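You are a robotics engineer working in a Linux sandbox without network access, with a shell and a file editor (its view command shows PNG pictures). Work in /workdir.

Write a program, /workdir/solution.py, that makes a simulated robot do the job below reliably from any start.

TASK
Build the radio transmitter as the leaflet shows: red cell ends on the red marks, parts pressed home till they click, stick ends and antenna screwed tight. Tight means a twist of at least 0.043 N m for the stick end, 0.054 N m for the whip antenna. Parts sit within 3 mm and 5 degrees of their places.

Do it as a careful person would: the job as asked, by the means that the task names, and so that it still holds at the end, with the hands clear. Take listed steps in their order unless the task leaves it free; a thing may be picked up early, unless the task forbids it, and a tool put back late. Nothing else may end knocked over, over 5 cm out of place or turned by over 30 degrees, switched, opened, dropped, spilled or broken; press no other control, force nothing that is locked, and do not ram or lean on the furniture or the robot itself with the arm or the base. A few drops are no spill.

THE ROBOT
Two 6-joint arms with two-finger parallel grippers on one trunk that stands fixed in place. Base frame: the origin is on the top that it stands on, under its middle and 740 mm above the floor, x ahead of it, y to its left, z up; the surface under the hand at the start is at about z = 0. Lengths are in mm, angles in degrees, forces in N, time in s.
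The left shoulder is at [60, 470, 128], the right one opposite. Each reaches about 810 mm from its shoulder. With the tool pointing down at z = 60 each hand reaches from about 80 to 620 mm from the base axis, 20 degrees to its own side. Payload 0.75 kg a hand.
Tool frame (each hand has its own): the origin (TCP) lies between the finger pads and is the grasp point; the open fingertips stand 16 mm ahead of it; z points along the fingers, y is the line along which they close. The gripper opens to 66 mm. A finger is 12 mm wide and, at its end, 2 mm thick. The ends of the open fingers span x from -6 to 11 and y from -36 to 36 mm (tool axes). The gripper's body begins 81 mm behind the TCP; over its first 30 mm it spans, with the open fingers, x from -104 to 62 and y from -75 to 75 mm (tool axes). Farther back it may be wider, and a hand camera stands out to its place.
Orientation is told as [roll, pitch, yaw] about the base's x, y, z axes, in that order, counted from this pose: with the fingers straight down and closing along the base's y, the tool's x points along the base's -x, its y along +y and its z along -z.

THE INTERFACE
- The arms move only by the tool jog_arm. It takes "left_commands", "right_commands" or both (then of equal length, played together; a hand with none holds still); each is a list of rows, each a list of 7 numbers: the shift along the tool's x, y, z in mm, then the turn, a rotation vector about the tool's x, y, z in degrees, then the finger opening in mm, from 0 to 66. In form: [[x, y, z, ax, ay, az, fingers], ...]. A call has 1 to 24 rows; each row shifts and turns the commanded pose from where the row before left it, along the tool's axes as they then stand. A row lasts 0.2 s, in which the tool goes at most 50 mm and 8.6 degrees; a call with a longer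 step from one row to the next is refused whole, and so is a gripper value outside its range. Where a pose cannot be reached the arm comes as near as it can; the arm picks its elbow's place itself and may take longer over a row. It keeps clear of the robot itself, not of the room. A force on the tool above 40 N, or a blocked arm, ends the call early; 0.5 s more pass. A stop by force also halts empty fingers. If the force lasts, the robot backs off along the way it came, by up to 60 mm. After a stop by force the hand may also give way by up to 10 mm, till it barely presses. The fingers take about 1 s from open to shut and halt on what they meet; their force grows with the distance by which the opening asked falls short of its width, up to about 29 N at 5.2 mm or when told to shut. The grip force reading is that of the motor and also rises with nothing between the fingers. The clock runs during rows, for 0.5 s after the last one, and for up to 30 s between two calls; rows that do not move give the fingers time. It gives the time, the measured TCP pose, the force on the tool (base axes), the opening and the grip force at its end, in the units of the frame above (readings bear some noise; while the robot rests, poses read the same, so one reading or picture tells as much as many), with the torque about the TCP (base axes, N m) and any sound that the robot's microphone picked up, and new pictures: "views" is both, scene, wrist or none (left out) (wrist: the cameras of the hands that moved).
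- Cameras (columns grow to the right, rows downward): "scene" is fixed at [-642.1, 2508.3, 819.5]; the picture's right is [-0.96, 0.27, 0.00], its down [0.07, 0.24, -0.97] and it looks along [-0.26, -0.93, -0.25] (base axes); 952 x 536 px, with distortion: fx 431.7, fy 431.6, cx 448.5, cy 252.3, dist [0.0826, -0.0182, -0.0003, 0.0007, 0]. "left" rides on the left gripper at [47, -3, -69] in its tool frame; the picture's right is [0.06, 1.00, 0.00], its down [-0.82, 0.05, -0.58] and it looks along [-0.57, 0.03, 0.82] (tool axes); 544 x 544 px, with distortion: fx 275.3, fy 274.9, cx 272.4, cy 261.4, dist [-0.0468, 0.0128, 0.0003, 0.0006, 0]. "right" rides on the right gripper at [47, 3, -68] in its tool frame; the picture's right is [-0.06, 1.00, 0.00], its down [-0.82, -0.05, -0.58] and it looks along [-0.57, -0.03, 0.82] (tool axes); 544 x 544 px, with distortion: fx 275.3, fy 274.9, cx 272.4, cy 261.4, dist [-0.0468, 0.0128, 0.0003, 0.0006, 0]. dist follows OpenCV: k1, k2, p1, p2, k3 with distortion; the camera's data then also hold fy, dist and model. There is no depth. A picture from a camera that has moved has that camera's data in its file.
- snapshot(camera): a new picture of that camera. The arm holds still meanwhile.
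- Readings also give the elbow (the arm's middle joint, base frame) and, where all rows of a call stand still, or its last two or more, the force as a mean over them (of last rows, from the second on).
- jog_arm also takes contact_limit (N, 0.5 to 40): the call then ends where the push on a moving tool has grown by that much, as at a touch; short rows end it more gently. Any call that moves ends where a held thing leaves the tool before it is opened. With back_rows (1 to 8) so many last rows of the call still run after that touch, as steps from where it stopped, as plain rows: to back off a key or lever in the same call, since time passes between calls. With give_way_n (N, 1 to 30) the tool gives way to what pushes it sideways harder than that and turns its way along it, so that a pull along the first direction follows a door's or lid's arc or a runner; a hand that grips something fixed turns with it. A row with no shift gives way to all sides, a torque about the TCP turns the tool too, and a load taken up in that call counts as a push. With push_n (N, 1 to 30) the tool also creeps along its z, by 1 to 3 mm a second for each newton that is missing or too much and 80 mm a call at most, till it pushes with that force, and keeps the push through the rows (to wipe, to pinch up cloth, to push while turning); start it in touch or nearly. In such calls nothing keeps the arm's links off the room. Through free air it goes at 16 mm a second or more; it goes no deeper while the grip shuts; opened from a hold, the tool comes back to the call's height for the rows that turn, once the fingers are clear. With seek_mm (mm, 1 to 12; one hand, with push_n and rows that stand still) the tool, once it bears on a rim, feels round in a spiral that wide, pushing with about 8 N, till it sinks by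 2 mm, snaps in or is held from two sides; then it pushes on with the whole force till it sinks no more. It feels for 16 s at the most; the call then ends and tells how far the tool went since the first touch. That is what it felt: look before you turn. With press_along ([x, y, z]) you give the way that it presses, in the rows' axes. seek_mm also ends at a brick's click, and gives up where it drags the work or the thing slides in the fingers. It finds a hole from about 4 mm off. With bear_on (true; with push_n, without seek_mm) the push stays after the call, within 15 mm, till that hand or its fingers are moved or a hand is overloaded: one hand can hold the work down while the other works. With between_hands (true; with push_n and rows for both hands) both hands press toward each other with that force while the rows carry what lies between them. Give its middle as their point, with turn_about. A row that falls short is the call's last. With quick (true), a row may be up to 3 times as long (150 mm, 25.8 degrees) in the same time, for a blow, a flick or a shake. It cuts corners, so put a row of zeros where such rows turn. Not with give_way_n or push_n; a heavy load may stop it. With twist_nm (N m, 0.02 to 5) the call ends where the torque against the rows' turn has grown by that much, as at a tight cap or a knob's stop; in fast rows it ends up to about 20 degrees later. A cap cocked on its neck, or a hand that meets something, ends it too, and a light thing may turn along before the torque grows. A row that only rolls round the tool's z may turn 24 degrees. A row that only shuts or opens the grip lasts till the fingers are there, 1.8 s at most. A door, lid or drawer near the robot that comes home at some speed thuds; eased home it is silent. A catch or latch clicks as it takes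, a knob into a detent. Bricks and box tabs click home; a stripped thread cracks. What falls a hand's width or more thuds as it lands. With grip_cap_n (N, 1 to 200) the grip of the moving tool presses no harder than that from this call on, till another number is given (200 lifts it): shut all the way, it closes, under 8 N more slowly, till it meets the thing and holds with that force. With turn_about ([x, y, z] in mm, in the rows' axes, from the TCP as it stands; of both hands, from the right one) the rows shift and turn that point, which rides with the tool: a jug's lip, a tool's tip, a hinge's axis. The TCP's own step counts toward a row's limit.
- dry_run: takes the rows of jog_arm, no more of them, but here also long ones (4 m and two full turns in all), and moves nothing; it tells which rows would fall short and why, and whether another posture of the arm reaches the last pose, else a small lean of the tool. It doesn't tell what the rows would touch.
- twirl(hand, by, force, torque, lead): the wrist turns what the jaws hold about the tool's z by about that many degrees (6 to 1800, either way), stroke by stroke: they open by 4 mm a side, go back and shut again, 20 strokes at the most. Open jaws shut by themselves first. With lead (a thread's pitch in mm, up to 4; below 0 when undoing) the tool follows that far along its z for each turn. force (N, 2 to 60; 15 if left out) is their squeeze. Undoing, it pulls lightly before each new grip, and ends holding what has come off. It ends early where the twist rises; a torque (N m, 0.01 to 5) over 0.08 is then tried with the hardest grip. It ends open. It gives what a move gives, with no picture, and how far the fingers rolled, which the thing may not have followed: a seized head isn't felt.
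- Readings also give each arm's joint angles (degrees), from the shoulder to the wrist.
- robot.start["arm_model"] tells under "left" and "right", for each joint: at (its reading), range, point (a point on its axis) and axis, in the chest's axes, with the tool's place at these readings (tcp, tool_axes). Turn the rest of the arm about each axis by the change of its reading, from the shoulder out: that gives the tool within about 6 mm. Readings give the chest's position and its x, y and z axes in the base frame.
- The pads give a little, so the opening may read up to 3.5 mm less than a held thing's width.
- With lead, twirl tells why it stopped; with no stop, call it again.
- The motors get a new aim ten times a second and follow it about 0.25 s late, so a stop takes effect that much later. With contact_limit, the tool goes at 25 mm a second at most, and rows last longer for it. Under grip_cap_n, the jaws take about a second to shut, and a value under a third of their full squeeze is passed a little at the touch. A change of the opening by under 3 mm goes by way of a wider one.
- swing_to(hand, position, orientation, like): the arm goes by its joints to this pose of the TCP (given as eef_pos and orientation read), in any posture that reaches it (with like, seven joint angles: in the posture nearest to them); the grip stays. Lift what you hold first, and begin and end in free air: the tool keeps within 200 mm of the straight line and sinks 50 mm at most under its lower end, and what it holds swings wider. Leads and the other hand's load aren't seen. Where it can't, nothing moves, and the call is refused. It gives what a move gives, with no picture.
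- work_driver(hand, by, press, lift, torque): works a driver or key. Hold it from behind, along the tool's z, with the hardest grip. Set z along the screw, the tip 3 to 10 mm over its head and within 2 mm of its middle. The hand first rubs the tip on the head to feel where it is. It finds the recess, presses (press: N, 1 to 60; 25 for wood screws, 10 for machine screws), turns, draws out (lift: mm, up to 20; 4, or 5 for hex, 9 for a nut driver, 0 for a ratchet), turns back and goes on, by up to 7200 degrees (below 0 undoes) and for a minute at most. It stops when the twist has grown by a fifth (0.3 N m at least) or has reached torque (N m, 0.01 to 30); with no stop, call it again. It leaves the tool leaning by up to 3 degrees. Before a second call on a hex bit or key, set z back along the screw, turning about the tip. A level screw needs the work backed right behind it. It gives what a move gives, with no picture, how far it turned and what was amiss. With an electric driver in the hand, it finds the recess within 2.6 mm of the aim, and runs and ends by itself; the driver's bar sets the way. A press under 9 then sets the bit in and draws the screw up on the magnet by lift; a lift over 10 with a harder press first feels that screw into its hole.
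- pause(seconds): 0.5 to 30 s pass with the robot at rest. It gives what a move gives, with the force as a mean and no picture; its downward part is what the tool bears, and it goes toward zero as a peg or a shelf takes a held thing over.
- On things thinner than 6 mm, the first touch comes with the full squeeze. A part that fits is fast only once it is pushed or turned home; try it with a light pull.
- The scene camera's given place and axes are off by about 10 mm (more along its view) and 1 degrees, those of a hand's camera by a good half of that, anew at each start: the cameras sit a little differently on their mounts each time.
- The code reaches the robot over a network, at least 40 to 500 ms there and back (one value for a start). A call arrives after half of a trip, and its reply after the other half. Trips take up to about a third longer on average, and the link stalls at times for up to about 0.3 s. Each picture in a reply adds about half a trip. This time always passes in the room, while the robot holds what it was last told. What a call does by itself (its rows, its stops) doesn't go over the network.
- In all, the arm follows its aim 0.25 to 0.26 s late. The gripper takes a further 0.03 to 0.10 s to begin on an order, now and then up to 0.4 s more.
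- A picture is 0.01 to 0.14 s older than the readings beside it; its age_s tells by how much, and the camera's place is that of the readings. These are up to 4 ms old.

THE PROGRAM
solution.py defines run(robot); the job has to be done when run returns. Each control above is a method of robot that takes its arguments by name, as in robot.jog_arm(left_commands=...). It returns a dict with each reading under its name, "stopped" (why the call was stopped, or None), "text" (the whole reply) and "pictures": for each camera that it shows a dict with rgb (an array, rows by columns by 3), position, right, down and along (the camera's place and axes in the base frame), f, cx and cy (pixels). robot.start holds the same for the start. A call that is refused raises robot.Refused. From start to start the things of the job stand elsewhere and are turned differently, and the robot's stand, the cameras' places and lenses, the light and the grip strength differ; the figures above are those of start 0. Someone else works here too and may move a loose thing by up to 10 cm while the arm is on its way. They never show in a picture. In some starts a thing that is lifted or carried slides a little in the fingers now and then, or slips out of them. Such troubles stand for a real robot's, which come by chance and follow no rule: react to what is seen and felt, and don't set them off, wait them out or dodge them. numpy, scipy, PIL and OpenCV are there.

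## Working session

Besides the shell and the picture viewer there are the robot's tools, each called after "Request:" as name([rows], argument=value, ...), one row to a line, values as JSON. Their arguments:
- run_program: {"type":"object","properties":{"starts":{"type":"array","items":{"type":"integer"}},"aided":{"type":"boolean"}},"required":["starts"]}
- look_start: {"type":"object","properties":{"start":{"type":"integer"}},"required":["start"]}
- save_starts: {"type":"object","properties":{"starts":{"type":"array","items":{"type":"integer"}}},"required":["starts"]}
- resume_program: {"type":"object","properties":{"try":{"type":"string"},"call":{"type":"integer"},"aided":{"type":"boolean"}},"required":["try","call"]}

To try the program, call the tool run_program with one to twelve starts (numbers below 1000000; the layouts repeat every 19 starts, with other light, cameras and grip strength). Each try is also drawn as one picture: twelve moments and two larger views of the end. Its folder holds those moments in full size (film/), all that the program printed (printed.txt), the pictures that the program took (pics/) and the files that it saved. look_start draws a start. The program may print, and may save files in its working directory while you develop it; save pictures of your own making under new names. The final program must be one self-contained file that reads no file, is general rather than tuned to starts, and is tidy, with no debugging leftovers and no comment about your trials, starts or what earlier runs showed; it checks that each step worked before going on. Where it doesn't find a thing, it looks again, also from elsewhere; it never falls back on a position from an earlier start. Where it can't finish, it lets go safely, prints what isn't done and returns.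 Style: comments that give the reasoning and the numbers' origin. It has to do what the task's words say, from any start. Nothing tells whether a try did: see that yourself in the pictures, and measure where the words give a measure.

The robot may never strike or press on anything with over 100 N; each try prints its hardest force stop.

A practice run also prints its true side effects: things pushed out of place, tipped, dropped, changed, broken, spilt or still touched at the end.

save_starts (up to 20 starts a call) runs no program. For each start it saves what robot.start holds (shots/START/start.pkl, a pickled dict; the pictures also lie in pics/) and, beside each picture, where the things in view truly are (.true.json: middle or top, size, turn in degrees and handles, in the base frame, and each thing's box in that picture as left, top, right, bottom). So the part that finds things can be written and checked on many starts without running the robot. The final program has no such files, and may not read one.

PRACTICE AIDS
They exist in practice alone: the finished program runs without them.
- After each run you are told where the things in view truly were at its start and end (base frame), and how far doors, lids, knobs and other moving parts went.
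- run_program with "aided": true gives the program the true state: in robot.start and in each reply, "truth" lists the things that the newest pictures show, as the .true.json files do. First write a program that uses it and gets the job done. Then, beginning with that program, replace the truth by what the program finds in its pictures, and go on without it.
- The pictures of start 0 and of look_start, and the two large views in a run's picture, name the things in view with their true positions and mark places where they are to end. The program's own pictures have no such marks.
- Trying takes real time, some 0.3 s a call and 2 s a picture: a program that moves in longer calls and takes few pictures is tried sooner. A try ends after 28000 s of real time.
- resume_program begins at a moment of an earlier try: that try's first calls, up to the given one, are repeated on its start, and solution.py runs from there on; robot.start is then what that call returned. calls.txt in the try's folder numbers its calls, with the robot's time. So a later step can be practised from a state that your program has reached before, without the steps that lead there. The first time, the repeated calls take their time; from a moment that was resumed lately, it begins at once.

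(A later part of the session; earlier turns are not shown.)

```bash
cd /workdir && cat src/c_shapes.py src/d_chain.py
```

```text
# ---------------------------------------------------------------- the kit
# Sizes were measured in close pictures of the kit.  A part's origin is the middle of its
# underside.  The case's x runs along its long side, its y toward the row of the antenna.

FLOOR, TIER, DECK = 20.8, 20.4, 30.0  # heights of the pocket floors, the cell tier, the white deck


def case_shape():
    shape = Shape(2.0)
    shape.patch(0, 28.5, DECK, 94, 44.5, LIGHT)
    for out, middle, run in ((X, (94, 28.5), 44.5 * Y), (-X, (-94, 28.5), 44.5 * Y), (Y, (0, 73), 94 * X), (-Y, (0, -16), 94 * X)):
        shape.line((*middle, TIER) - run, (*middle, TIER) + run, Z, LIGHT, (out, out))  # the foot of its wall
    shape.add(turned_shape((DECK, 38.3), 2.85, YELLOW), level(0, 59))  # the antenna's stud
    shape.patch(0, 12, DECK, 22.4, 17.4, DARK)  # the screen's pocket and its gold contact
    shape.patch(0, 12, 20.7, 9.4, 1.7, LIGHT)
    for sign in (-1, 1):
        shape.patch(sign * 56, 16, DECK, 20.4, 20.4, DARK)  # a gimbal's pocket and contact
        shape.patch(sign * 56, 16, 20.7, 9.4, 1.7, LIGHT)
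        shape.patch(sign * 78, 59, DECK, 8.4, 7.4, DARK)  # a button's pocket
        shape.patch(sign * 40 + 15, -42, TIER, 6.15, 8.15, RED)  # a cell's red mark
        shape.box((sign * 22.4, sign * 35.6), (-16, 73), (FLOOR, DECK))
        shape.box((sign * 76.4, sign * 94), (-16, 51), (FLOOR, DECK))
        shape.box((sign * 73, sign * 77), (-53.2, -30.8), (TIER, 33.5))
    shape.box((-94, 94), (-16, -5.4), (FLOOR, DECK))
    shape.box((-69, 69), (36.4, 73), (FLOOR, DECK))
    shape.box((-7, 7), (-53.2, -30.8), (TIER, 33.5))
    return shape


def block_shape(half_x, half_y, height, tint, spacing=1.0):
    shape = Shape(spacing)
    shape.box((-half_x, half_x), (-half_y, half_y), (0, height), tint)
    return shape


def turned_shape(heights, radii, tint, rims=(True, True)):
    shape = Shape(0.7)
    shape.cone(Z * heights[0], Z * heights[1], radii, tint, rims)
    return shape


def screen_shape():
    shape = block_shape(21.75, 16.8, 20.1, DARK)
    shape.patch(0, 3.2, 20.5, 18.6, 10.65, LIGHT)
    for x, tint in ((-12.4, RED), (0, LIGHT), (12.4, LIGHT)):
        shape.patch(x, -12.15, 20.5, 3.6, 2.65, tint)
    return shape


def button_shape():
    shape = block_shape(7.7, 6.75, 20.2, GREEN, 0.7)
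    shape.cone(Z * 20.2, Z * 26.2, 3.2, DARK, rims=(False, True))
    shape.ring(Z * 22.8, 5.0, -GREEN)
    return shape


def gimbal_shape():
    shape = block_shape(19.9, 19.9, 21, DARK)
    shape.cone(Z * 21, Z * 25.3, 11)
    shape.ring(Z * 25.3, 11, LIGHT)
    shape.cone(Z * 28, Z * 36, 4, ANY, rims=(False, False))
    shape.cone(Z * 36, Z * 46, 2, ANY, rims=(False, False))
    return shape


def bezel_shape():
    shape = block_shape(25.75, 25.75, 16.3, BLUE)
    shape.ring(Z * 16.3, 15.95, -BLUE)
    return shape


def cell_shape():
    shape, axis = Shape(), Z * 8.8
    shape.cone(axis - 32.7 * X, axis + 19.6 * X, 8.8, PURPLE, rims=(True, False))
    shape.cone(axis + 19.6 * X, axis + 30.8 * X, 8.8, RED, rims=(False, True))  # a nub stands out from it
    shape.band(axis + 19.6 * X, 8.8, unit([0.4, 0, -1]), X)
    return shape


def cover_shape():
    shape = block_shape(80.8, 14.5, 21.1, ANY, 1.5)  # in the hand's shadow the table is no lighter than it
    for x in range(-12, 13, 4):  # its grille
        shape.patch(x, 0, 21.9, 0.85, 9.9, DARK)
    shape.repeats = [X * x for x in (-8, -4, 4, 8)]
    return shape


def antenna_shape(in_holder=False):
    shape = turned_shape((28, 84), (6.3, 4.1), DARK, rims=(False, True))
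    shape.cone(Z * 14.8, Z * 28, 6.3)
    if in_holder:
        shape.cone(Z * -5, Z * 0, 18.2, ANY, rims=(True, False))
        shape.cone(Z * 0, Z * 14.8, 12)
        shape.ring(Z * 14.8, 12, LIGHT)
        shape.ring(Z * 14.8, 8.25, DARK)
    else:
        shape.cone(Z * 0, Z * 14.8, 6.8, YELLOW, rims=(True, False))
        shape.band(Z * 14.8, 6.8, unit([-1, -0.8, -0.2]), Z)
    return shape


@dataclass(eq=False)
class Kind:
    name: str
    shape: Shape
    size: tuple  # length, width and height of its body
    symmetry: int  # the turn after which it looks the same; 0 if it is round
    grip: float  # the fingertips' height over its underside: they must clear the case
    sites: list  # where its middle belongs on the case
    # Heights of its underside: where it lands beside its place, below which it is surely in its
    # place, and where it is home (for a screw: where its thread begins).
    rim: float
    gate: float
    seat: float
    stem: float = 0.0  # the height of a knob or stick that stands on its body
    clip: bool = True  # whether it clicks home; a gimbal is held by its bezel instead
    turns: int = 0  # of its thread, if it is screwed on
    twist: float = 0.0  # N m that count as tight

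    @property
    def top(self):
        return max(self.size[2], self.stem)

    @property
    def lift(self):
        """How far the fingers rise from their grip to be clear of its top."""
        return self.top - self.grip + 6

    @property
    def hover(self):
        """How far they rise for the camera to see all of it."""
        return max(self.lift + 8, 40)


def pair(x, y):
    return [(-x, y), (x, y)]


SCREEN = Kind("screen", screen_shape(), (44, 34, 21), 360, 13, [(0, 12)], DECK, 28.3, FLOOR)
BUTTON = Kind("button", button_shape(), (16, 14, 20), 180, 13, pair(78, 59), DECK, 28, FLOOR, stem=27)
WHEEL = Kind("wheel", turned_shape((0, 14.4), 8.45, YELLOW), (17, 17, 15), 0, 4, pair(42, 59), 40, 36.5, 31)
CELL = Kind("cell", cell_shape(), (65, 17.5, 17.5), 360, 3.5, pair(40, -42), 33.5, 27.3, FLOOR)
COVER = Kind("cover", cover_shape(), (161, 29, 22), 180, 10, [(0, -42)], 34.5, 30, 19.8)
GIMBAL = Kind("gimbal", gimbal_shape(), (40, 40, 21), 90, 13, pair(56, 16), DECK, 27, FLOOR, stem=46, clip=False)
BEZEL = Kind("bezel", bezel_shape(), (52, 52, 16), 90, 5, pair(56, 16), 41, 36, 30.4)
END = Kind("stick end", turned_shape((0, 14.7), 6.85, RED), (14, 14, 15), 0, 4, pair(56, 16), 66, 64.3, 62.3,
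           clip=False, turns=6, twist=0.043)
ANTENNA = Kind("antenna", antenna_shape(), (13, 13, 85), 0, 20, [(0, 59)], 39, 36.3, 33,
               clip=False, turns=4, twist=0.054)
LEAFLET = [SCREEN, BUTTON, WHEEL, CELL, COVER, GIMBAL, BEZEL, END, ANTENNA]  # its steps, in order
CASE = case_shape()


@dataclass(eq=False)
class Stance:
    """A way in which a part may be found on the table."""
    kind: Kind
    colour: tuple  # direction (degrees) and distance of its colour from the table's; None for grey
    shape: Shape = None
    size: tuple = None
    rest: np.ndarray = field(default_factory=frame)  # its pose if it stood at the table's origin
    afar: Shape = None  # its shape without the details that only close pictures show

    def __post_init__(self):
        self.shape, self.size = self.shape or self.kind.shape, self.size or self.kind.size
        self.afar = self.afar or self.shape


# The largest come first, so that a cell's red end is not taken for a stick end.
STANCES = [Stance(COVER, None, afar=block_shape(80.8, 14.5, 21.1, DARK, 1.5)),
           Stance(BEZEL, (-114, 0.66)), Stance(SCREEN, None), Stance(GIMBAL, None),
           Stance(CELL, (-72, 0.46)), Stance(ANTENNA, (64, 0.17), antenna_shape(True), (32, 32, 20), level(0, 0, 5)),
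           Stance(WHEEL, (84, 0.62)), Stance(BUTTON, (179, 0.4), afar=block_shape(7.7, 6.75, 20.2, unit(GREEN + DARK / 2))),
           Stance(END, (33, 0.7)), Stance(ANTENNA, (72, 0.3))]
STANDING = {stance.kind: stance for stance in STANCES}


# ---------------------------------------------------------------- the gripper

OPEN = 66.0
TIP = 16.0  # the fingertips stand this far ahead of the TCP
PAD_MIDDLE = 2.5  # along the tool's x, near the tips


def finger_lines(width):
    """For each finger: its upper outline and its lower inner edge, both from the tip backward."""
    lines = np.array([[(8.0, 2.1, 16), (16.25, 19.8, -25)], [(-1.0, -0.25, 16), (-16.05, 3.95, -25)]])
    return [(sign, (lines + Y * width / 2) * (1, sign, 1)) for sign in (-1, 1)]


def finger_shape(width):
    shape = Shape(1.5)
    for sign, (upper, lower) in finger_lines(width):
        up, down, tip = upper[1] - upper[0], lower[1] - lower[0], np.array([3.5, sign * (width / 2 - 0.2), 14.9])
        shape.line(upper[0] + 0.06 * up, upper[0] + 0.7 * up, -X - Z, DARK, (X, X))
        shape.line(lower[0] + 0.03 * down, lower[0] + 1.2 * down, sign * Y, DARK, (X, X))
        shape.line(tip + 4.5 * X, tip - 4.5 * X, sign * Y, DARK, (X, X))
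    return shape


def mask_fingers(picture, tool, width):
    """Mark what the fingers and their brackets cover; the tool's pose is in the camera's frame."""
    covered = np.zeros_like(picture.free)
    for sign, lines in finger_lines(width):
        outer, inner = (picture.project(apply(tool, np.linspace(a, a + 1.6 * (b - a), 30))) for a, b in lines)
        # The brackets spread sideways from 40 px below the tips.
        shoulder = outer[outer[:, 1] < outer[0, 1] + 40]
        border = picture.centre[0] + sign * 1000
        polygon = np.r_[shoulder, [(border, shoulder[-1, 1]), (border, 1500), (inner[-1, 0], 1500)], inner[::-1]]
        cv2.fillPoly(covered, [polygon.round().astype(np.int32)], 1)
    picture.free = 1 - cv2.dilate(covered, np.ones((7, 7)))


@lru_cache
def gripper_points(opening):
    """Points on the outside of the fingers, the camera and the gripper's body, in the tool's frame."""
    back = np.array([0, 4, 9, 15, 22, 30, 41, 55, 70, 85])[:, None, None]
    edges = np.array([(-1.4, 0, TIP), (-1.4, 2, TIP), (3.4, 2, TIP), (8.2, 2, TIP), (8.2, 0, TIP)])
    flare = np.array([(-0.36, 0, -1), (-0.36, 0.43, -1), (0, 0.43, -1), (0.2, 0.43, -1), (0.2, 0, -1)])
    finger = (edges + back * flare).reshape(-1, 3) + Y * opening / 2
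    camera = (47, 0, -55) + grid((X, 15, 15), (Y, 24, 12))
    body = (-21, 0, -81) + grid((X, 83, 13.8), (Y, 75, 15))
    return np.r_[finger, finger * (1, -1, 1), camera, body]


# ---------------------------------------------------------------- kinematics

JOINTS = [0, 1, 3, 4, 5, 6]  # of the seven angles read; the third is a placeholder
# How far the true arm may differ from its readings: six joint offsets, shift and tilt of the
# shoulder, sag of each joint under the arm's weight, shift and turn of the camera on its mount.
OFFSETS, SHOULDER, SAG, MOUNT = slice(0, 6), slice(6, 12), slice(12, 18), slice(18, 24)
ERROR_SPREAD = np.array([1, 0.8, 0.8, 2.5, 2.5, 3, 1.5, 1.5, 1.5, 0.5, 0.5, 0.01,
                         0.01, 0.3, 0.3, 0.3, 0.3, 0.01, 5, 5, 12, 0.6, 0.6, 0.6])


class Chain:
    """One arm's kinematics: as the motors tell them, and as they truly are."""

    def __init__(self, start, side):
        model, chest = start["arm_model"][side], np.array(start["chest position"])
        self.home = np.array(model["at"])[JOINTS]
        self.ranges = np.array(model["range"])[JOINTS]
        self.points = np.array(model["point"])[JOINTS] + chest
        self.axes = unit(np.array(model["axis"])[JOINTS])
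        self.tool_at_home = frame(Rotation.from_matrix(np.array(model["tool_axes"]).T).as_matrix(),
                                  np.array(model["tcp"]) + chest)
        self.shoulder = self.points[1]
        self.given_mount = inverse(read_pose(start, side)) @ Picture(start["pictures"][side]).read_pose
        self.errors = np.zeros(len(ERROR_SPREAD))

    def links(self, joints):
        """The tool's pose and each joint's point and axis, by the motors."""
        moved, points, axes = np.eye(4), [], []
        for point, axis, angle in zip(self.points, self.axes, joints - self.home):
            points.append(apply(moved, point))
            axes.append(moved[:3, :3] @ axis)
            rotation = turn(axis * angle)
            moved = moved @ frame(rotation, point - rotation @ point)
        return moved @ self.tool_at_home, np.array(points), np.array(axes)

    def told(self, joints):
        return self.links(joints)[0]

    def levers(self, joints):
        """The weight's pull on each joint, about 1 with the link held out level."""
        tool, points, axes = self.links(joints)
        hand = apply(tool, (30, 0, -90))
        return (np.cross(hand - points, -Z) * axes).sum(1) / (600, 600, 300, 100, 100, 100)

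    def bent(self, joints):
        return joints + self.errors[OFFSETS] + self.errors[SAG] * self.levers(joints)

    def true(self, joints):
        stand = frame(place=self.shoulder) @ step(self.errors[SHOULDER]) @ frame(place=-self.shoulder)
        return stand @ self.told(self.bent(joints))

    def mount(self):
        return self.given_mount @ step(self.errors[MOUNT])

    def camera_slopes(self, joints):
        """How the camera moves, in its own axes, with each of the errors."""
        tool, points, axes = self.links(self.bent(joints))
        camera = tool @ self.mount()
        place = camera[:3, 3]
        by_joint = np.c_[np.radians(np.cross(axes, place - points)), axes]
        by_stand = np.r_[np.eye(3, 6), np.c_[np.radians(np.cross(np.eye(3), place - self.shoulder)), np.eye(3)]]
        moves = np.r_[by_joint, by_stand, by_joint * self.levers(joints)[:, None]]
        return np.r_[moves @ np.kron(np.eye(2), camera[:3, :3]), np.eye(6)].T

    def solve(self, target, joints, forward):
        """Joint angles near the given ones that bring the tool to the target, or None."""
        for _ in range(25):
            tool, (_, points, axes) = forward(joints), self.links(joints)
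            miss = np.r_[target[:3, 3] - tool[:3, 3], turn_vector(target[:3, :3] @ tool[:3, :3].T)]
            if np.abs(miss).max() < 0.01:
                return joints
            slopes = np.c_[np.radians(np.cross(axes, tool[:3, 3] - points)), axes].T
            change = np.linalg.solve(slopes.T @ slopes + 1e-3 * np.eye(6), slopes.T @ miss)
            joints = joints + change * min(1, 30 / np.abs(change).max())
        return None


def read_pose(reply, side):
    rotation = Rotation.from_euler("xyz", reply[side + "_orientation"], degrees=True).as_matrix()
    return frame(rotation @ FINGERS_DOWN, reply[side + "_eef_pos"])


def carry(pose):
    """The matrix that takes a small step in a pose's axes to the same step in its parent's."""
    rotation = pose[:3, :3]
    lever = np.radians(np.cross(pose[:3, 3], rotation.T).T)
    return np.block([[rotation, lever], [np.zeros((3, 3)), rotation]])


def loosened(information, shifts, turns):
    """Information about a pose after further errors of these sizes are added."""
    slack = np.linalg.inv(spread(shifts, turns))
    return information @ np.linalg.inv(np.eye(6) + slack @ information)


def calibrate(sights, fingers, case):
    """Fit the arms' errors and the case's pose to all sights of the case and of the fingers.

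    A sight is (chain, joints, fit of the case); fingers holds a fit of them for each chain.
    Returns the case's pose and, for each sight, how badly it agrees.
    """
    chains, size = list(fingers), len(ERROR_SPREAD)
    for _ in range(5):
        errors = np.concatenate([chain.errors for chain in chains] + [np.zeros(3)])
        normal = np.diag(np.r_[np.tile(ERROR_SPREAD, len(chains)), 100, 100, 100] ** -2.0)
        pull, disagreement = -normal @ errors, []
        for chain, joints, fit in [(chain, None, fingers[chain]) for chain in chains] + sights:
            slopes, own = np.zeros((6, len(errors))), chains.index(chain) * size + np.arange(size)
            if joints is None:
                expected, information = inverse(chain.mount()), loosened(fit.information, 0.15, 0.1)
                slopes[:, own[MOUNT]] = -carry(inverse(expected))
            else:
                expected = inverse(chain.true(joints) @ chain.mount()) @ case
                information = loosened(fit.information, 0.35, 0.1)  # what the arm model leaves out
                slopes[:, own] = -carry(inverse(expected)) @ chain.camera_slopes(joints)
                slopes[[0, 1, 5], [-3, -2, -1]] = 1
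            miss = gap(expected, fit.pose)
            disagreement.append(np.sqrt(miss @ information @ miss / 6))
            normal += slopes.T @ information @ slopes
            pull += slopes.T @ information @ miss
        change = np.linalg.solve(normal, pull)
        for chain, part in zip(chains, change[:-3].reshape(len(chains), size)):
            chain.errors = chain.errors + part
        case = case @ level(*change[-3:-1], yaw=change[-1])
    return case, np.array(disagreement[len(chains):])
```

```bash
cd /workdir && cat src/e_arm.py src/f_survey.py
```

```text
# ---------------------------------------------------------------- one arm

REACH, FULL_REACH = 597.0, 603.0  # from shoulder to wrist: as planned for, and at a pinch; it is straight at 606
# By how much each joint comes to rest short of its command, going down and going up in angle,
# and what the arm's weight adds to that at the shoulder.  Both were fitted to free moves.
LAG = np.array([[-0.15, -0.75, -0.85, -0.1, -0.2, -0.1], [0.15, 0.2, -0.05, 0.15, 0.25, 0.2]])
WEIGHT_LAG = np.outer([-2.2, -0.8], np.eye(6)[1])
STILL = np.array([0.02, 0.03, 0.04, 0.06, 0.06, 0.15])  # joint errors worth about 0.2 mm at the tool
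STIFFNESS = np.array([0.75, 4.63, 3.96, 1.37, 0.65, 0.18])  # N m per degree, from the joints' give under load
HOLD = np.zeros(6)  # a row that stands still
HARDEST_GRIP = 200  # as a cap on the grip, this lifts it


class Trouble(Exception):
    """A step did not work out; whoever asked for it may try it another way."""


class Arm:
    """Moves one arm to true poses, in spite of its friction, and takes its pictures."""

    def __init__(self, robot, side):
        self.robot, self.side, self.chain = robot, side, Chain(robot.start, side)
        self.wrist_in_tool = apply(inverse(self.chain.tool_at_home), self.chain.points[4])
        self.clockwise = -np.sign(self.chain.axes[5, 2])  # the last joint's sense; the arms mirror each other
        self.opening = OPEN
        self.aim = None  # the commanded joint angles, where they are known
        self.learnt = np.zeros_like(LAG)
        self.rising = np.zeros(6, int)
        self.sounds = ""  # all that was heard since this was last emptied
        self.take(robot.start)

    def take(self, reply):
        """Note a reply.  The pose is read ten times finer than the joints, so they come from it."""
        self.reply, self.width = reply, reply[self.side + "_width"]
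        self.sounds += str(reply.get("heard") or "")
        rough = np.array(reply[self.side + "_joint angles"])[JOINTS]
        fine = self.chain.solve(read_pose(reply, self.side), rough, self.chain.told)
        self.joints = rough if fine is None else fine
        self.pose = self.chain.true(self.joints)
        return reply

    def stretch(self, pose):
        return np.linalg.norm(apply(pose, self.wrist_in_tool) - self.chain.shoulder)

    def bearing(self, pose):
        """The compass direction from the shoulder to the wrist."""
        x, y, _ = apply(pose, self.wrist_in_tool) - self.chain.shoulder
        return np.degrees(np.arctan2(y, x))

    def roll(self, pose):
        """Roughly the last joint's angle at a pose."""
        return self.clockwise * wrapped(self.bearing(pose) - yaw_of(pose @ frame(FINGERS_DOWN)))

    def pulled_in(self, pose, stretch=REACH - 8):
        """The pose, moved toward the shoulder over the table as far as the reach requires."""
        x, y, z = apply(pose, self.wrist_in_tool) - self.chain.shoulder
        excess = np.hypot(x, y) - np.sqrt(max(stretch ** 2 - z ** 2, 0))
        return shifted(pose, -unit((x, y, 0)) * max(excess, 0))

    def leaned_out(self, pose):
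        """The pose, with its fingertips kept and its wrist leaned toward the shoulder as the reach requires."""
        axis = np.cross(turn(Z * self.bearing(pose)) @ X, Z)
        options = (leaned(pose, apply(pose, Z * (TIP - 4)), axis, lean) for lean in np.arange(0, 40, 0.5))
        return next((option for option in options if self.stretch(option) < REACH - 1), pose)

    def posture(self, pose):
        """The elbow-up joint angles for a pose, or None if it is out of reach."""
        if self.stretch(pose) > FULL_REACH:
            return None
        seed = np.array([self.bearing(pose) * self.chain.axes[0, 2], 20, 70, 0, 80, self.roll(pose)])
        joints = self.chain.solve(pose, seed, self.chain.true)
        low, high = self.chain.ranges.T
        return None if joints is None or (joints < low + 3).any() or (joints > high - 3).any() else joints

    def call(self, control, **arguments):
        try:
            return self.take(control(**arguments))
        except self.robot.Refused as refusal:
            self.aim = None
            raise Trouble(f"a move of the {self.side} arm was refused: {refusal}") from None

    def jog(self, steps, **options):
        rows = [[*map(float, change), float(self.opening)] for change in steps]
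        return self.call(self.robot.jog_arm, **{self.side + "_commands": rows}, **options)

    def lags(self, joints):
        return LAG + WEIGHT_LAG * self.chain.levers(joints) + self.learnt

    def regain_aim(self):
        """A call that is stopped leaves the command somewhere unknown; a swing sets it anew."""
        self.aim = self.joints + self.lags(self.joints)[self.rising, range(6)]
        told = self.chain.told(self.aim)
        angles = Rotation.from_matrix(told[:3, :3] @ FINGERS_DOWN).as_euler("xyz", degrees=True)
        self.call(self.robot.swing_to, hand=self.side, position=told[:3, 3].tolist(), orientation=angles.tolist(),
                  like=np.insert(self.aim, 2, 0).tolist())

    def follow(self, aims, rest, views="none"):
        """Command joint angles one after the other, as rows within the limits of a row."""
        steps, last = [], self.chain.told(self.aim)
        for pose in map(self.chain.told, aims):
            change = gap(last, pose)
            parts = int(max(np.linalg.norm(change[:3]) / 49, np.linalg.norm(change[3:]) / 8.4)) + 1
            poses = [last @ step(change * k / parts) for k in range(parts + 1)]
            steps += [gap(a, b) for a, b in zip(poses, poses[1:])]
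            last = pose
        steps += [HOLD] * rest
        self.aim = None
        for first in range(0, len(steps), 24):
            reply = self.jog(steps[first:first + 24], views=views if first + 24 >= len(steps) else "none")
            if reply["stopped"] or "out of reach" in reply["text"]:
                raise Trouble(f"the {self.side} arm was stopped: {reply['stopped']}")
        self.aim = aims[-1]

    def path(self, targets, paces):
        """Joint angles along straight lines through the targets, a row apart."""
        path, start = [], self.joints
        for target, pace in zip(targets, np.broadcast_to(paces, len(targets))):
            end = self.posture(target)
            if end is None:
                raise Trouble("a pose is out of reach")
            origin, swing = self.chain.true(start), end - start
            turning = np.linalg.norm(gap(origin, self.chain.true(start + swing / 10))[3:]) * 10
            run = target[:3, 3] - origin[:3, 3]
            count = int(max(np.linalg.norm(run) / pace, turning / 6.5)) + 1
            for share in np.arange(1, count) / count:
                between = frame(self.chain.true(start + share * swing)[:3, :3], origin[:3, 3] + share * run)
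                joints = self.chain.solve(between, start + share * swing, self.chain.true)
                path.append(start + share * swing if joints is None else joints)
            path.append(end)
            start = end
        return path

    def move(self, *targets, pace=40, rest=3, views="none", free=True):
        """Go through the targets, at mm a row.  Each joint is commanded past its goal by its lag.

        The lags are learnt from each move through free air.  Three rows of rest let the arm settle.
        """
        if self.aim is None:
            self.regain_aim()
        if distance(self.pose, targets[-1]) > 100:
            self.learnt /= 2  # it was learnt for another posture
        aims, goal, turned_at = [self.aim], self.joints.copy(), self.joints.copy()
        for joints in self.path(targets, pace):
            moving = np.abs(joints - goal) > STILL
            rising = np.where(moving, joints > goal, self.rising).astype(int)
            turned_at = np.where(rising != self.rising, goal, turned_at)
            goal, self.rising = np.where(moving, joints, goal), rising
            aims.append(np.where(moving, goal + self.lags(goal)[rising, range(6)], aims[-1]))
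        before = self.joints  # DEV
        self.follow(aims[1:], rest, views)
        keep('move', self.side, dict(aims=np.array(aims), before=before, joints=self.joints, goal=goal, rising=self.rising, turned_at=turned_at, free=free, rest=rest, levers=self.chain.levers(goal), learnt=self.learnt, miss=self.miss(targets[-1]), width=self.width, opening=self.opening), None, None, None)  # DEV
        if free and rest >= 3:
            # What a joint lacks tells most about the way that it went, and something about the other.
            lacking = np.clip(self.aim - self.joints - self.lags(goal)[self.rising, range(6)], -0.8, 0.8)
            shares = np.where(np.arange(2)[:, None] == self.rising, 0.7, 0.45)
            self.learnt = np.clip(self.learnt + shares * lacking * (np.abs(goal - turned_at) > STILL), -1.5, 1.5)

    def miss(self, target):
        """How far the fingertips are from where they should be: sideways, in height, in lean."""
        offset = apply(self.pose, Z * TIP) - apply(target, Z * TIP)
        return np.hypot(*offset[:2]), abs(offset[2]), lean_of(inverse(self.pose) @ target)

    def near(self, target, within):
        return np.less(self.miss(target), within).all()

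    def settle(self, target, within, tries=3):
        """Go to a pose nearby, and correct until the readings agree with it."""
        for _ in range(tries):
            if not self.near(target, within):
                self.move(target, pace=8)

    def bear(self, force, point, rest=3):
        """Press straight down at a point: each joint is commanded to give its share of the load.

        A deeper command along a straight line would push sideways too, as the arm gives unevenly.
        """
        if self.aim is None:
            self.regain_aim()
        _, points, axes = self.chain.links(self.chain.bent(self.joints))
        torques = np.cross(axes, point - points) @ (-Z * force) / 1000
        self.follow(np.linspace(self.aim, self.joints + self.lags(self.joints).mean(0) + torques / STIFFNESS, 4)[1:], rest)

    def spin(self, roll, pace=23.5, **options):
        """Set the fingers, then turn the last joint alone; tell whether that was stopped."""
        if self.aim is None:
            self.regain_aim()
        aim, self.aim = self.aim, None
        angle = roll - self.clockwise * aim[5]
        rows = min(int(abs(angle) / pace) + 1, 22)
        if self.jog([HOLD] + [np.r_[0, 0, 0, Z * angle / rows]] * rows + [HOLD], **options)["stopped"]:
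            self.regain_aim()  # at once, as the arm sags without the lead on its command
            return True
        self.aim, self.rising[5] = np.r_[aim[:5], self.clockwise * roll], self.clockwise * angle > 0
        return False

    def grip(self, opening, squeeze=HARDEST_GRIP):
        self.opening = min(opening, OPEN)
        self.jog([HOLD], grip_cap_n=squeeze)

    def picture(self):
        """The picture that came with the last reply, with the camera's true pose."""
        picture = Picture(self.reply["pictures"][self.side])
        picture.camera = self.pose @ self.chain.mount()
        mask_fingers(picture, inverse(self.chain.mount()), self.width)
        return picture

    def look(self, *targets, **options):
        if targets:
            self.move(*targets, views="wrist", **options)
        else:
            self.jog([HOLD], views="wrist")
        return self.picture()


def find_fingers(chain, views):
    """Where the tool is in its camera's frame, from pictures of the fingers at several openings."""
    expected, prior = inverse(chain.given_mount), spread(15, 0.7)

    def refine(pose):
        for reaches in ((12, 8, 5), (5, 3), (2, 2)):
            result = Fit(pose)
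            for picture, shape in views:
                centre = pose if result.votes else frame(expected[:3, :3], pose[:3, 3])
                fit = fit_edges(picture, shape, pose, prior + result.information, centre, reaches)
                result = Fit(fit.pose, result.support + fit.support / len(views), result.votes + fit.votes,
                             result.information + fit.information)
                pose = fit.pose
        return result

    for picture, _ in views:
        picture.free[:] = 1
    # Dark things behind a finger can mislead the search in one picture, so each has its try.
    shifts = grid((X, 14, 2), (Y, 14, 2), (Z, 33, 3))
    return max((refine(search_edges(picture, shape, [expected], shifts, 6)[0]) for picture, shape in views),
               key=lambda fit: fit.support)


# ---------------------------------------------------------------- charts of the table

PITCH = 2.0  # mm between the points of a chart
CHART = np.mgrid[-40:760:PITCH, -600:660:PITCH, 9:10][..., 0].transpose(1, 2, 0)  # at half a part's height
COLOUR_PLANE = unit([[1, -1, 0], [1, 1, -2]])  # log colours without their brightness


def footprint(length, width, yaw, radius):
    """A turned rectangle on a square piece of chart, as the weights of a mean."""
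    x, y = np.mgrid[-radius:radius + 1, -radius:radius + 1] * PITCH
    cosine, sine = np.cos(np.radians(yaw)), np.sin(np.radians(yaw))
    return (abs(x * cosine + y * sine) <= length / 2) & (abs(y * cosine - x * sine) <= width / 2)


class Chart:
    """A picture laid out over the table, with its colours told relative to the table's."""

    def __init__(self, picture):
        self.picture = picture
        points = apply(inverse(picture.camera), CHART)
        pixels, ranges = picture.project(points), np.linalg.norm(points, axis=-1)
        # Rays flatter than 35 degrees show things behind one another.
        seen = picture.shows(pixels) & (points[..., 2] > 0.55 * ranges) & (picture.camera[2, 3] > 0.57 * ranges)
        self.window = ndimage.find_objects(ndimage.maximum_filter(seen, 21).astype(int))[0]
        self.seen = seen[self.window]
        tones = np.log(picture.sample(pixels[self.window]) + BLACK_LEVEL)
        sample = tones[self.seen][::7]
        table = np.median(sample, axis=0)
        for _ in range(3):  # the table's colour is the commonest
            apart = np.linalg.norm((sample - table) @ COLOUR_PLANE.T, axis=1)
            table = np.median(sample[apart <= np.percentile(apart, 40)], axis=0)
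        self.colour = (tones - table) @ COLOUR_PLANE.T
        self.strength = np.linalg.norm(self.colour, axis=-1)
        # Shadows darken the table by up to 0.5 and glare pales it by 0.05; grey things differ by 0.15.
        self.covered = np.maximum(ramp(self.strength, 0.06, 0.1), ramp((table - tones).mean(-1), 0.55, 0.75))

    def likeness(self, colour):
        """How far each point has a colour; without one, how far it is grey, black or white."""
        if colour is None:
            return self.covered * ramp(self.strength, 0.35, 0.25) * ramp(self.colour[..., 1], 0.06, 0.02)
        hue, strength = colour
        along, across = np.moveaxis(self.colour @ turn(Z * hue)[:2, :2], -1, 0)
        return ramp((along - 2.5 * abs(across)) / strength, 0.3, 0.5)

    def patches(self, size, colour, count=4):
        """The likeliest patches of a size and colour with bare table round them: merits and poses."""
        like, radius = self.likeness(colour), int((np.hypot(*size[:2]) / 2 + 22) / PITCH)
        # More of the same colour next to a patch means a larger thing; grey neighbours are common.
        inner = np.where(self.seen, like, 0).astype(np.float32)
        outer = np.where(self.seen, like * (2 if colour else 0.5) + self.covered / 2, 0.5).astype(np.float32)
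        yaws = range(0, 180, 8 if size[0] > 100 else 15) if size[0] > 1.3 * size[1] else [0, 30, 60] if size[0] > 35 else [0]
        merits = []
        for yaw in yaws:
            core, near, far = (footprint(size[0] + more, size[1] + more, yaw, radius) for more in (-2, 12, 28))
            means = [cv2.filter2D(image, -1, area / area.sum()) for image, area in ((inner, core), (outer, far & ~near))]
            merits.append(means[0] - means[1])
        best = np.max(merits, axis=0)
        for _ in range(count):
            row, column = np.unravel_index(best.argmax(), best.shape)
            if best[row, column] < 0.3:
                return
            yaw = yaws[np.argmax([merit[row, column] for merit in merits])]
            yield float(best[row, column]), level(*CHART[self.window][row, column, :2], 0, yaw)
            cv2.circle(best, (int(column), int(row)), int((size[1] / 2 + 12) / PITCH), 0, -1)


class Clutter:
    """Where the table is not bare, apart from the kit.  Pictures do not tell how tall that is.

    So it is taken as 35 mm tall at its edge, rising inward like the leaflets' slope of 54 degrees.
    """

    def __init__(self, charts=(), blocks=()):
        seen, bare = np.zeros((2, *CHART.shape[:2]), bool)
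        for chart in charts:  # any picture that shows a point bare settles it; paper differs by 0.07
            seen[chart.window] |= chart.seen
            plain = np.linalg.norm(cv2.blur(chart.colour, (3, 3)), axis=-1) < 0.04
            bare[chart.window] |= chart.seen & plain & (chart.covered < 0.5)
        for x, y, yaw, half_x, half_y, _ in blocks:  # these are known better than by their outline
            local = apply(inverse(level(x, y, 0, yaw)), CHART)
            bare |= (abs(local[..., 0]) < half_x + 10) & (abs(local[..., 1]) < half_y + 10)
        taken = ndimage.binary_closing(ndimage.binary_opening(seen & ~bare, iterations=2), iterations=5)
        depth = PITCH * (ndimage.distance_transform_edt(taken) - ndimage.distance_transform_edt(~taken))
        self.heights = 35 * ramp(depth, -7, 0) + 1.4 * np.maximum(depth, 0)
        self.free = PITCH * ndimage.distance_transform_edt(seen & ~taken)

    @staticmethod
    def index(points):
        cells = np.rint((np.asarray(points)[..., :2] - CHART[0, 0, :2]) / PITCH).astype(int)
        return tuple(np.clip(cells, 0, np.array(CHART.shape[:2]) - 1).T)

    def room(self, point):
        return self.free[self.index(point)]

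    def risk(self, points):
        return (np.clip((self.heights[self.index(points)] - points[:, 2]).max(), 0, 48) / 12) ** 2
```

```bash
cd /workdir && cat src/g_table.py src/h_plan.py
```

```text
# ---------------------------------------------------------------- what lies where

# The robot's own parts on the table, as blocks: x, y, yaw, half length, half width, height.
STAND = [(0, 0, 0, 58, 58, 48), (0, 0, 0, 36, 36, 400), (60, 470, 0, 85, 85, 180), (60, -470, 0, 85, 85, 180)]


@dataclass(eq=False)
class Part:
    kind: Kind
    pose: np.ndarray  # in the base frame; in the case's once it is fitted
    stance: Stance = None  # while it is loose

    def spot(self):
        """The level pose on the table at which it is loose."""
        pose = self.pose @ inverse(self.stance.rest)
        return level(*pose[:2, 3], 0, yaw_of(pose))

    def blocks(self, parent=np.eye(4)):
        pose, (length, width, height) = parent @ self.pose, self.kind.size
        x, y, z = pose[:3, 3]
        return [(x, y, yaw_of(pose), length / 2, width / 2, z + height), (x, y, 0, 4, 4, z + self.kind.top)]


def clearance(points, blocks):
    """The least distance of some points from some blocks; below 0 if one is inside."""
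    x, y, yaw, half_x, half_y, top = np.transpose(blocks)
    east, north = points[:, :1] - x, points[:, 1:2] - y
    cosine, sine = np.cos(np.radians(yaw)), np.sin(np.radians(yaw))
    out = np.stack([np.abs(east * cosine + north * sine) - half_x, np.abs(north * cosine - east * sine) - half_y,
                    points[:, 2:] - top])
    return (np.linalg.norm(np.maximum(out, 0), axis=0) + np.minimum(out.max(0), 0)).min()


class Table:
    """The case, the parts on it, the parts still loose and whatever else is in the way."""

    def __init__(self):
        self.case = None
        self.loose, self.fitted = [], []
        self.decoys = []  # taken for parts from afar, but not borne out from close by
        self.clutter = Clutter()

    def free_sites(self, kind):
        taken = [tuple(part.pose[:2, 3]) for part in self.fitted if part.kind is kind]
        return [site for site in kind.sites if site not in taken]

    def assembly(self, without=None):
        """The case's shape with the parts that are on it."""
        shape = Shape(CASE.spacing)
        for part in self.fitted:
            if part is not without:
                shape.add(part.kind.shape, part.pose)
        shape.edges = shape.edges[shape.edges[:, 0, 2] > DECK + 1]  # lower ones are lost in pockets and shadows
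        return shape.add(CASE, np.eye(4))

    def see_case(self, picture, part, pose):
        """The case's pose as a close picture shows it, with the arm's present error in it.

        The part that is being fitted, at the given pose, only hides things.
        """
        shape = self.assembly(part).add(part.kind.shape, inverse(self.case) @ pose, edges=False)
        view = inverse(picture.camera) @ self.case
        trials = [view @ level(0, 0, z) for z in (-1, 0, 1)]
        starts = search_edges(picture, shape, trials, grid((view[:3, 0], 8, 1), (view[:3, 1], 8, 1)), 3)
        fit = max((fit_edges(picture, shape, start, spread((5, 5, 0.6), (0.1, 0.1, 2)), view) for start in [view, *starts]),
                  key=lambda one: one.votes)
        seen = picture.camera @ fit.pose
        keep('case', None, [(p.kind.name, p.pose) for p in self.fitted if p is not part], fit.pose, None, None)  # DEV
        say('   case', fit.support, fit.votes, gap(self.case, seen))  # DEV
        if fit.support < 0.3:
            raise Trouble("the case is not where it was")
        self.case = level(*seen[:2, 3], 0, yaw_of(seen))
        return seen

    def blocks(self, without=None, on_case=False):
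        """All that the hand must keep clear of; on the case, only what stands above its deck."""
        blocks = STAND + [block for part in self.loose if part is not without for block in part.blocks()]
        blocks += [block for part in self.fitted if part is not without for block in part.blocks(self.case)]
        if not on_case:
            blocks.append((*apply(self.case, 6 * Y)[:2], yaw_of(self.case), 95, 68, 40))
        return np.array(blocks)

    def room(self, point, without=None):
        """The radius of the bare table round a point."""
        return min(clearance(np.array([[*point[:2], 0]]), self.blocks(without)), self.clutter.room(point))


def match(picture, stance, spot, span):
    """The best fit of a part near a level pose on the table, however it is turned."""
    def fit(start, rise, tilt):
        prior = spread((8, 8, rise), (0.1, tilt, 10 if stance.kind.symmetry else 0.05), inverse(stance.rest))
        return fit_part(picture, shape, start, prior)

    view = inverse(picture.camera)
    shape = stance.afar if picture.camera[2, 3] > 220 else stance.shape
    period = stance.kind.symmetry or 10
    slim = stance.size[0] > 2 * stance.size[1]  # then its yaw is known but for half a turn
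    yaws = [half + yaw for half in range(0, period, 180) for yaw in range(-8, 9, 2)] if slim else range(0, period, 10)
    trials = [view @ spot @ level(0, 0, 0, yaw) @ stance.rest for yaw in yaws]
    starts = search_edges(picture, shape, trials, grid((view[:3, 0], span, 1.5), (view[:3, 1], span, 1.5)), 2.5)
    best = max((fit(start, 0.25, 0.1) for start in starts), key=lambda one: one.support, default=Fit(trials[0]))
    if stance.kind is CELL and starts:  # it may have rolled onto something thin; all else stands flat
        raised = fit(fit(best.pose, 4, 4).pose, 4, 4)
        if (picture.camera @ raised.pose)[2, 3] > 2 and raised.support > best.support + 0.03:
            return raised
    return best


def examine(charts, stance, spot):
    """Judge a patch by its edges in the nearest pictures (glare can spoil one): support and pose."""
    def remoteness(picture):
        corners = apply(inverse(picture.camera) @ spot, grid(*zip((X, Y), *[np.array(stance.size[:2]) / 2] * 2)) + Z * 9)
        return np.linalg.norm(corners[4]) / (picture.shows(picture.project(corners)).mean() ** 2 + 1e-3)

    pictures, best = sorted((chart.picture for chart in charts), key=remoteness), (0, spot)
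    for picture in pictures[:3]:
        if best[0] < 0.8 and remoteness(picture) < 1.7 * remoteness(pictures[0]):
            fit = match(picture, stance, spot, 9)
            best = (fit.support, picture.camera @ fit.pose) if fit.support > best[0] else best
    return best


def find_parts(charts, kinds, blocks, decoys=()):
    """Parts of these kinds, for which both colour and edges speak, outside the blocks."""
    def vacant(pose, others):
        return clearance(pose[None, :3, 3], [*blocks, *(block for part in others for block in part.blocks())]) > 6

    parts = []
    for stance in STANCES:
        missing, sightings, tried = kinds.count(stance.kind) - sum(part.kind is stance.kind for part in parts), [], []
        taken = parts + [decoy for decoy in decoys if decoy.kind is stance.kind]
        patches = [patch for chart in charts if missing for patch in chart.patches(stance.size, stance.colour)]
        for merit, spot in sorted(patches, key=lambda patch: -patch[0]):
            fresh = len(tried) < 12 and all(distance(spot, other) > 8 for other in tried)
            if fresh and vacant(spot, taken + [part for _, part in sightings]):
                tried.append(spot)
                support, pose = examine(charts, stance, spot)
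                if support > 0.6:
                    sightings.append((merit * support, Part(stance.kind, pose, stance)))
        for score, part in sorted(sightings, key=lambda sighting: -sighting[0]):
            part.score = score  # DEV
            if missing and score > 0.28 and vacant(part.pose, parts):
                parts.append(part)
                missing -= 1
            elif score: say('    spare', stance.kind.name, round(score, 2), part.pose[:2, 3].round())  # DEV
    return parts


def find_case(picture, shape):
    """The case's pose in the base frame, or None.  The camera's pose may be off by some degrees."""
    view, best = inverse(picture.camera), Fit(np.eye(4))
    shifts = grid((view[:3, 0], 28, 4), (view[:3, 1], 28, 4), (view[:3, 2], 20, 20))
    for _, spot in Chart(picture).patches((190, 136), None, 3):
        trials = [view @ spot @ level(0, 0, 0, half + yaw) for half in (0, 180) for yaw in range(-8, 9, 4)]
        for start in search_edges(picture, shape, trials, shifts, 4, 2):
            fit = fit_edges(picture, shape, start, spread(30, 6), reaches=(10, 6, 4, 2))
            best = fit if fit.votes > best.votes else best
    say('   find case', best.support, best.votes)  # DEV
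    seen = picture.camera @ best.pose
    return level(*seen[:2, 3], 0, yaw_of(seen)) if best.support > 0.6 and best.votes > 100 else None


# ---------------------------------------------------------------- choosing arm and grasp

LEANS = (0, 10, -10, 20, -20, 30, -30)  # about the fingers' line of closing; 30 degrees add 100 mm of reach
PLAY = 5.0  # between each open finger and the part
RELAY_COST = 9.0  # of setting a part down for a second grasp: as much as leaning 30 degrees


@dataclass
class Grasp:
    kind: Kind
    arm: Arm
    yaw: float  # of the tool, in the part's frame
    lean: float

    @property
    def width(self):
        return self.kind.size[1 if self.yaw % 180 == 0 else 0]

    @property
    def tool(self):
        """The tool's pose in the part's frame.  Round parts lie on the tool's axis, to be turned."""
        lowest_corner = 5 * abs(np.sin(np.radians(self.lean)))
        tips = self.kind.grip + lowest_corner
        tool = upright(0, 0, tips + TIP, self.yaw) @ frame(place=-X * PAD_MIDDLE * bool(self.kind.symmetry))
        return leaned(tool, Z * (tips + 3), tool[:3, 1], self.lean)


@dataclass
class Plan:
    cost: float
    grasp: Grasp
    goal: np.ndarray  # the part's pose there: in the case's frame, or in the base frame for a relay
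    relay: bool = False


def grasps(kind, arm):
    leans = LEANS[:5] if kind is ANTENNA else LEANS  # or its top would touch the camera
    every = [Grasp(kind, arm, yaw, lean) for lean in leans for yaw in range(0, 360, 90 if kind.symmetry else 30)]
    return [grasp for grasp in every if grasp.width + 2 * PLAY <= OPEN]


def strain(grasp, pose, rise, blocks, clutter):
    """How awkward it is to hold a part at a pose, coming from so far above; infinite if it cannot be."""
    arm, tool = grasp.arm, pose @ grasp.tool
    stretch, roll = max(arm.stretch(tool), arm.stretch(shifted(tool, Z * rise))), abs(arm.roll(tool))
    if not 200 < stretch < REACH - 3 or roll > 160:
        return np.inf
    points = apply(tool, gripper_points(grasp.width + 2 * PLAY))
    free = clearance(points, blocks)
    if free < -3:
        return np.inf
    return (max(stretch - 565, 0) / 25) ** 2 + (roll / 150) ** 4 + (max(7 - free, 0) / 2.5) ** 2 + clutter.risk(points)


def possible(grasp, pose, rise):
    return all(grasp.arm.posture(shifted(pose @ grasp.tool, Z * z)) is not None for z in (0, rise))


class Planner:
    """Finds the easiest way of a part to a site, directly or by way of a bare spot on the table."""

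    def __init__(self, table, arms, part, site):
        self.table, self.arms, self.part, self.kind = table, arms, part, part.kind
        self.around, self.on_case = table.blocks(part), table.blocks(part, on_case=True)
        self.goals = [level(*site, self.kind.seat, yaw) for yaw in range(0, 360, self.kind.symmetry or 30)]
        self.rise = self.kind.rim - self.kind.seat + 4  # the part comes from over its site's rim
        self.ends = {}

    def end(self, grasp):
        """The cheapest way to stand at the site with a grasp."""
        key = grasp.arm, grasp.yaw % (self.kind.symmetry or 30), grasp.lean
        if key not in self.ends:
            options = [(strain(grasp, self.table.case @ goal, self.rise, self.on_case, self.table.clutter), goal)
                       for goal in self.goals]
            self.ends[key] = grasp.yaw, sorted(options, key=lambda option: option[0])
        yaw, options = self.ends[key]
        for cost, goal in options:
            if cost < np.inf and possible(grasp, self.table.case @ goal @ level(0, 0, 0, yaw - grasp.yaw), self.rise):
                return cost, goal @ level(0, 0, 0, yaw - grasp.yaw)
        return np.inf, None

    def starts(self, pose):
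        """The grasps for the part at a pose, with their costs, the cheapest first."""
        options = [(strain(grasp, pose, self.kind.lift, self.around, self.table.clutter), grasp)
                   for arm in self.arms for grasp in grasps(self.kind, arm)]
        return sorted([option for option in options if option[0] < np.inf], key=lambda option: option[0])

    def direct(self, pose):
        """Leaning costs most here: it makes it harder to press and to see."""
        best = Plan(np.inf, None, None)
        options = [(cost + (grasp.lean / 10) ** 2, grasp) for cost, grasp in self.starts(pose)]
        for cost, grasp in sorted(options, key=lambda option: option[0]):
            if cost >= best.cost:
                break
            more, goal = self.end(grasp)
            if cost + more < best.cost and possible(grasp, pose, self.kind.lift):
                best = Plan(cost + more, grasp, goal)
        return best

    def spots(self, arms):
        """A few bare spots that are within easy reach of the arms."""
        radius = np.hypot(*self.kind.size[:2]) / 2
        ranked = []
        for spot in (300, 0, 0) + grid((X, 180, 15), (Y, 330, 15)):
            reach = max(np.linalg.norm((spot - arm.chain.shoulder)[:2]) for arm in arms)
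            if reach < 640:
                spare = self.table.room(spot, self.part) - radius
                way = np.linalg.norm(spot - self.part.pose[:3, 3])
                if spare > 10:
                    ranked.append((max(reach - 530, 0) / 15 + max(40 - spare, 0) / 5 + way / 200, spot))
        chosen = []
        for _, spot in sorted(ranked, key=lambda entry: entry[0]):
            if len(chosen) < 3 and all(np.linalg.norm(spot - other) > 50 for other in chosen):
                chosen.append(spot)
        return chosen

    def relay(self):
        best = Plan(np.inf, None, None)
        firsts = sorted(((cost + abs(grasp.lean) / 15, grasp) for cost, grasp in self.starts(self.part.pose)),
                        key=lambda option: option[0])
        firsts = list(islice(((cost, grasp) for cost, grasp in firsts if possible(grasp, self.part.pose, self.kind.lift)), 3))
        last = min(self.arms, key=lambda arm: distance(self.table.case @ self.goals[0], frame(place=arm.chain.shoulder)))
        for spot in self.spots([firsts[0][1].arm, last]) if firsts else []:
            for yaw in range(0, 360, 30) if self.kind.symmetry else [0]:
                onward = self.direct(level(*spot, yaw))
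                for (cost, grasp), turned in product(firsts, [0] if self.kind.symmetry else range(0, 360, 30)):
                    pose = level(*spot, yaw + turned)
                    cost += RELAY_COST + onward.cost + strain(grasp, pose, self.kind.lift, self.around, self.table.clutter)
                    if cost < best.cost and possible(grasp, pose, self.kind.lift):
                        best = Plan(cost, grasp, pose, relay=True)
        return best

    def refuge(self, grasp):
        """Where a part that is held with this grasp is best put down."""
        poses = [level(*spot, yaw) for spot in self.spots([grasp.arm]) for yaw in range(0, 360, 30)]
        return min(poses, key=lambda pose: strain(grasp, pose, self.kind.lift, self.around, self.table.clutter))

    def best(self):
        direct = self.direct(self.part.pose)
        return direct if direct.cost <= RELAY_COST + 1 else min(direct, self.relay(), key=lambda plan: plan.cost)
```

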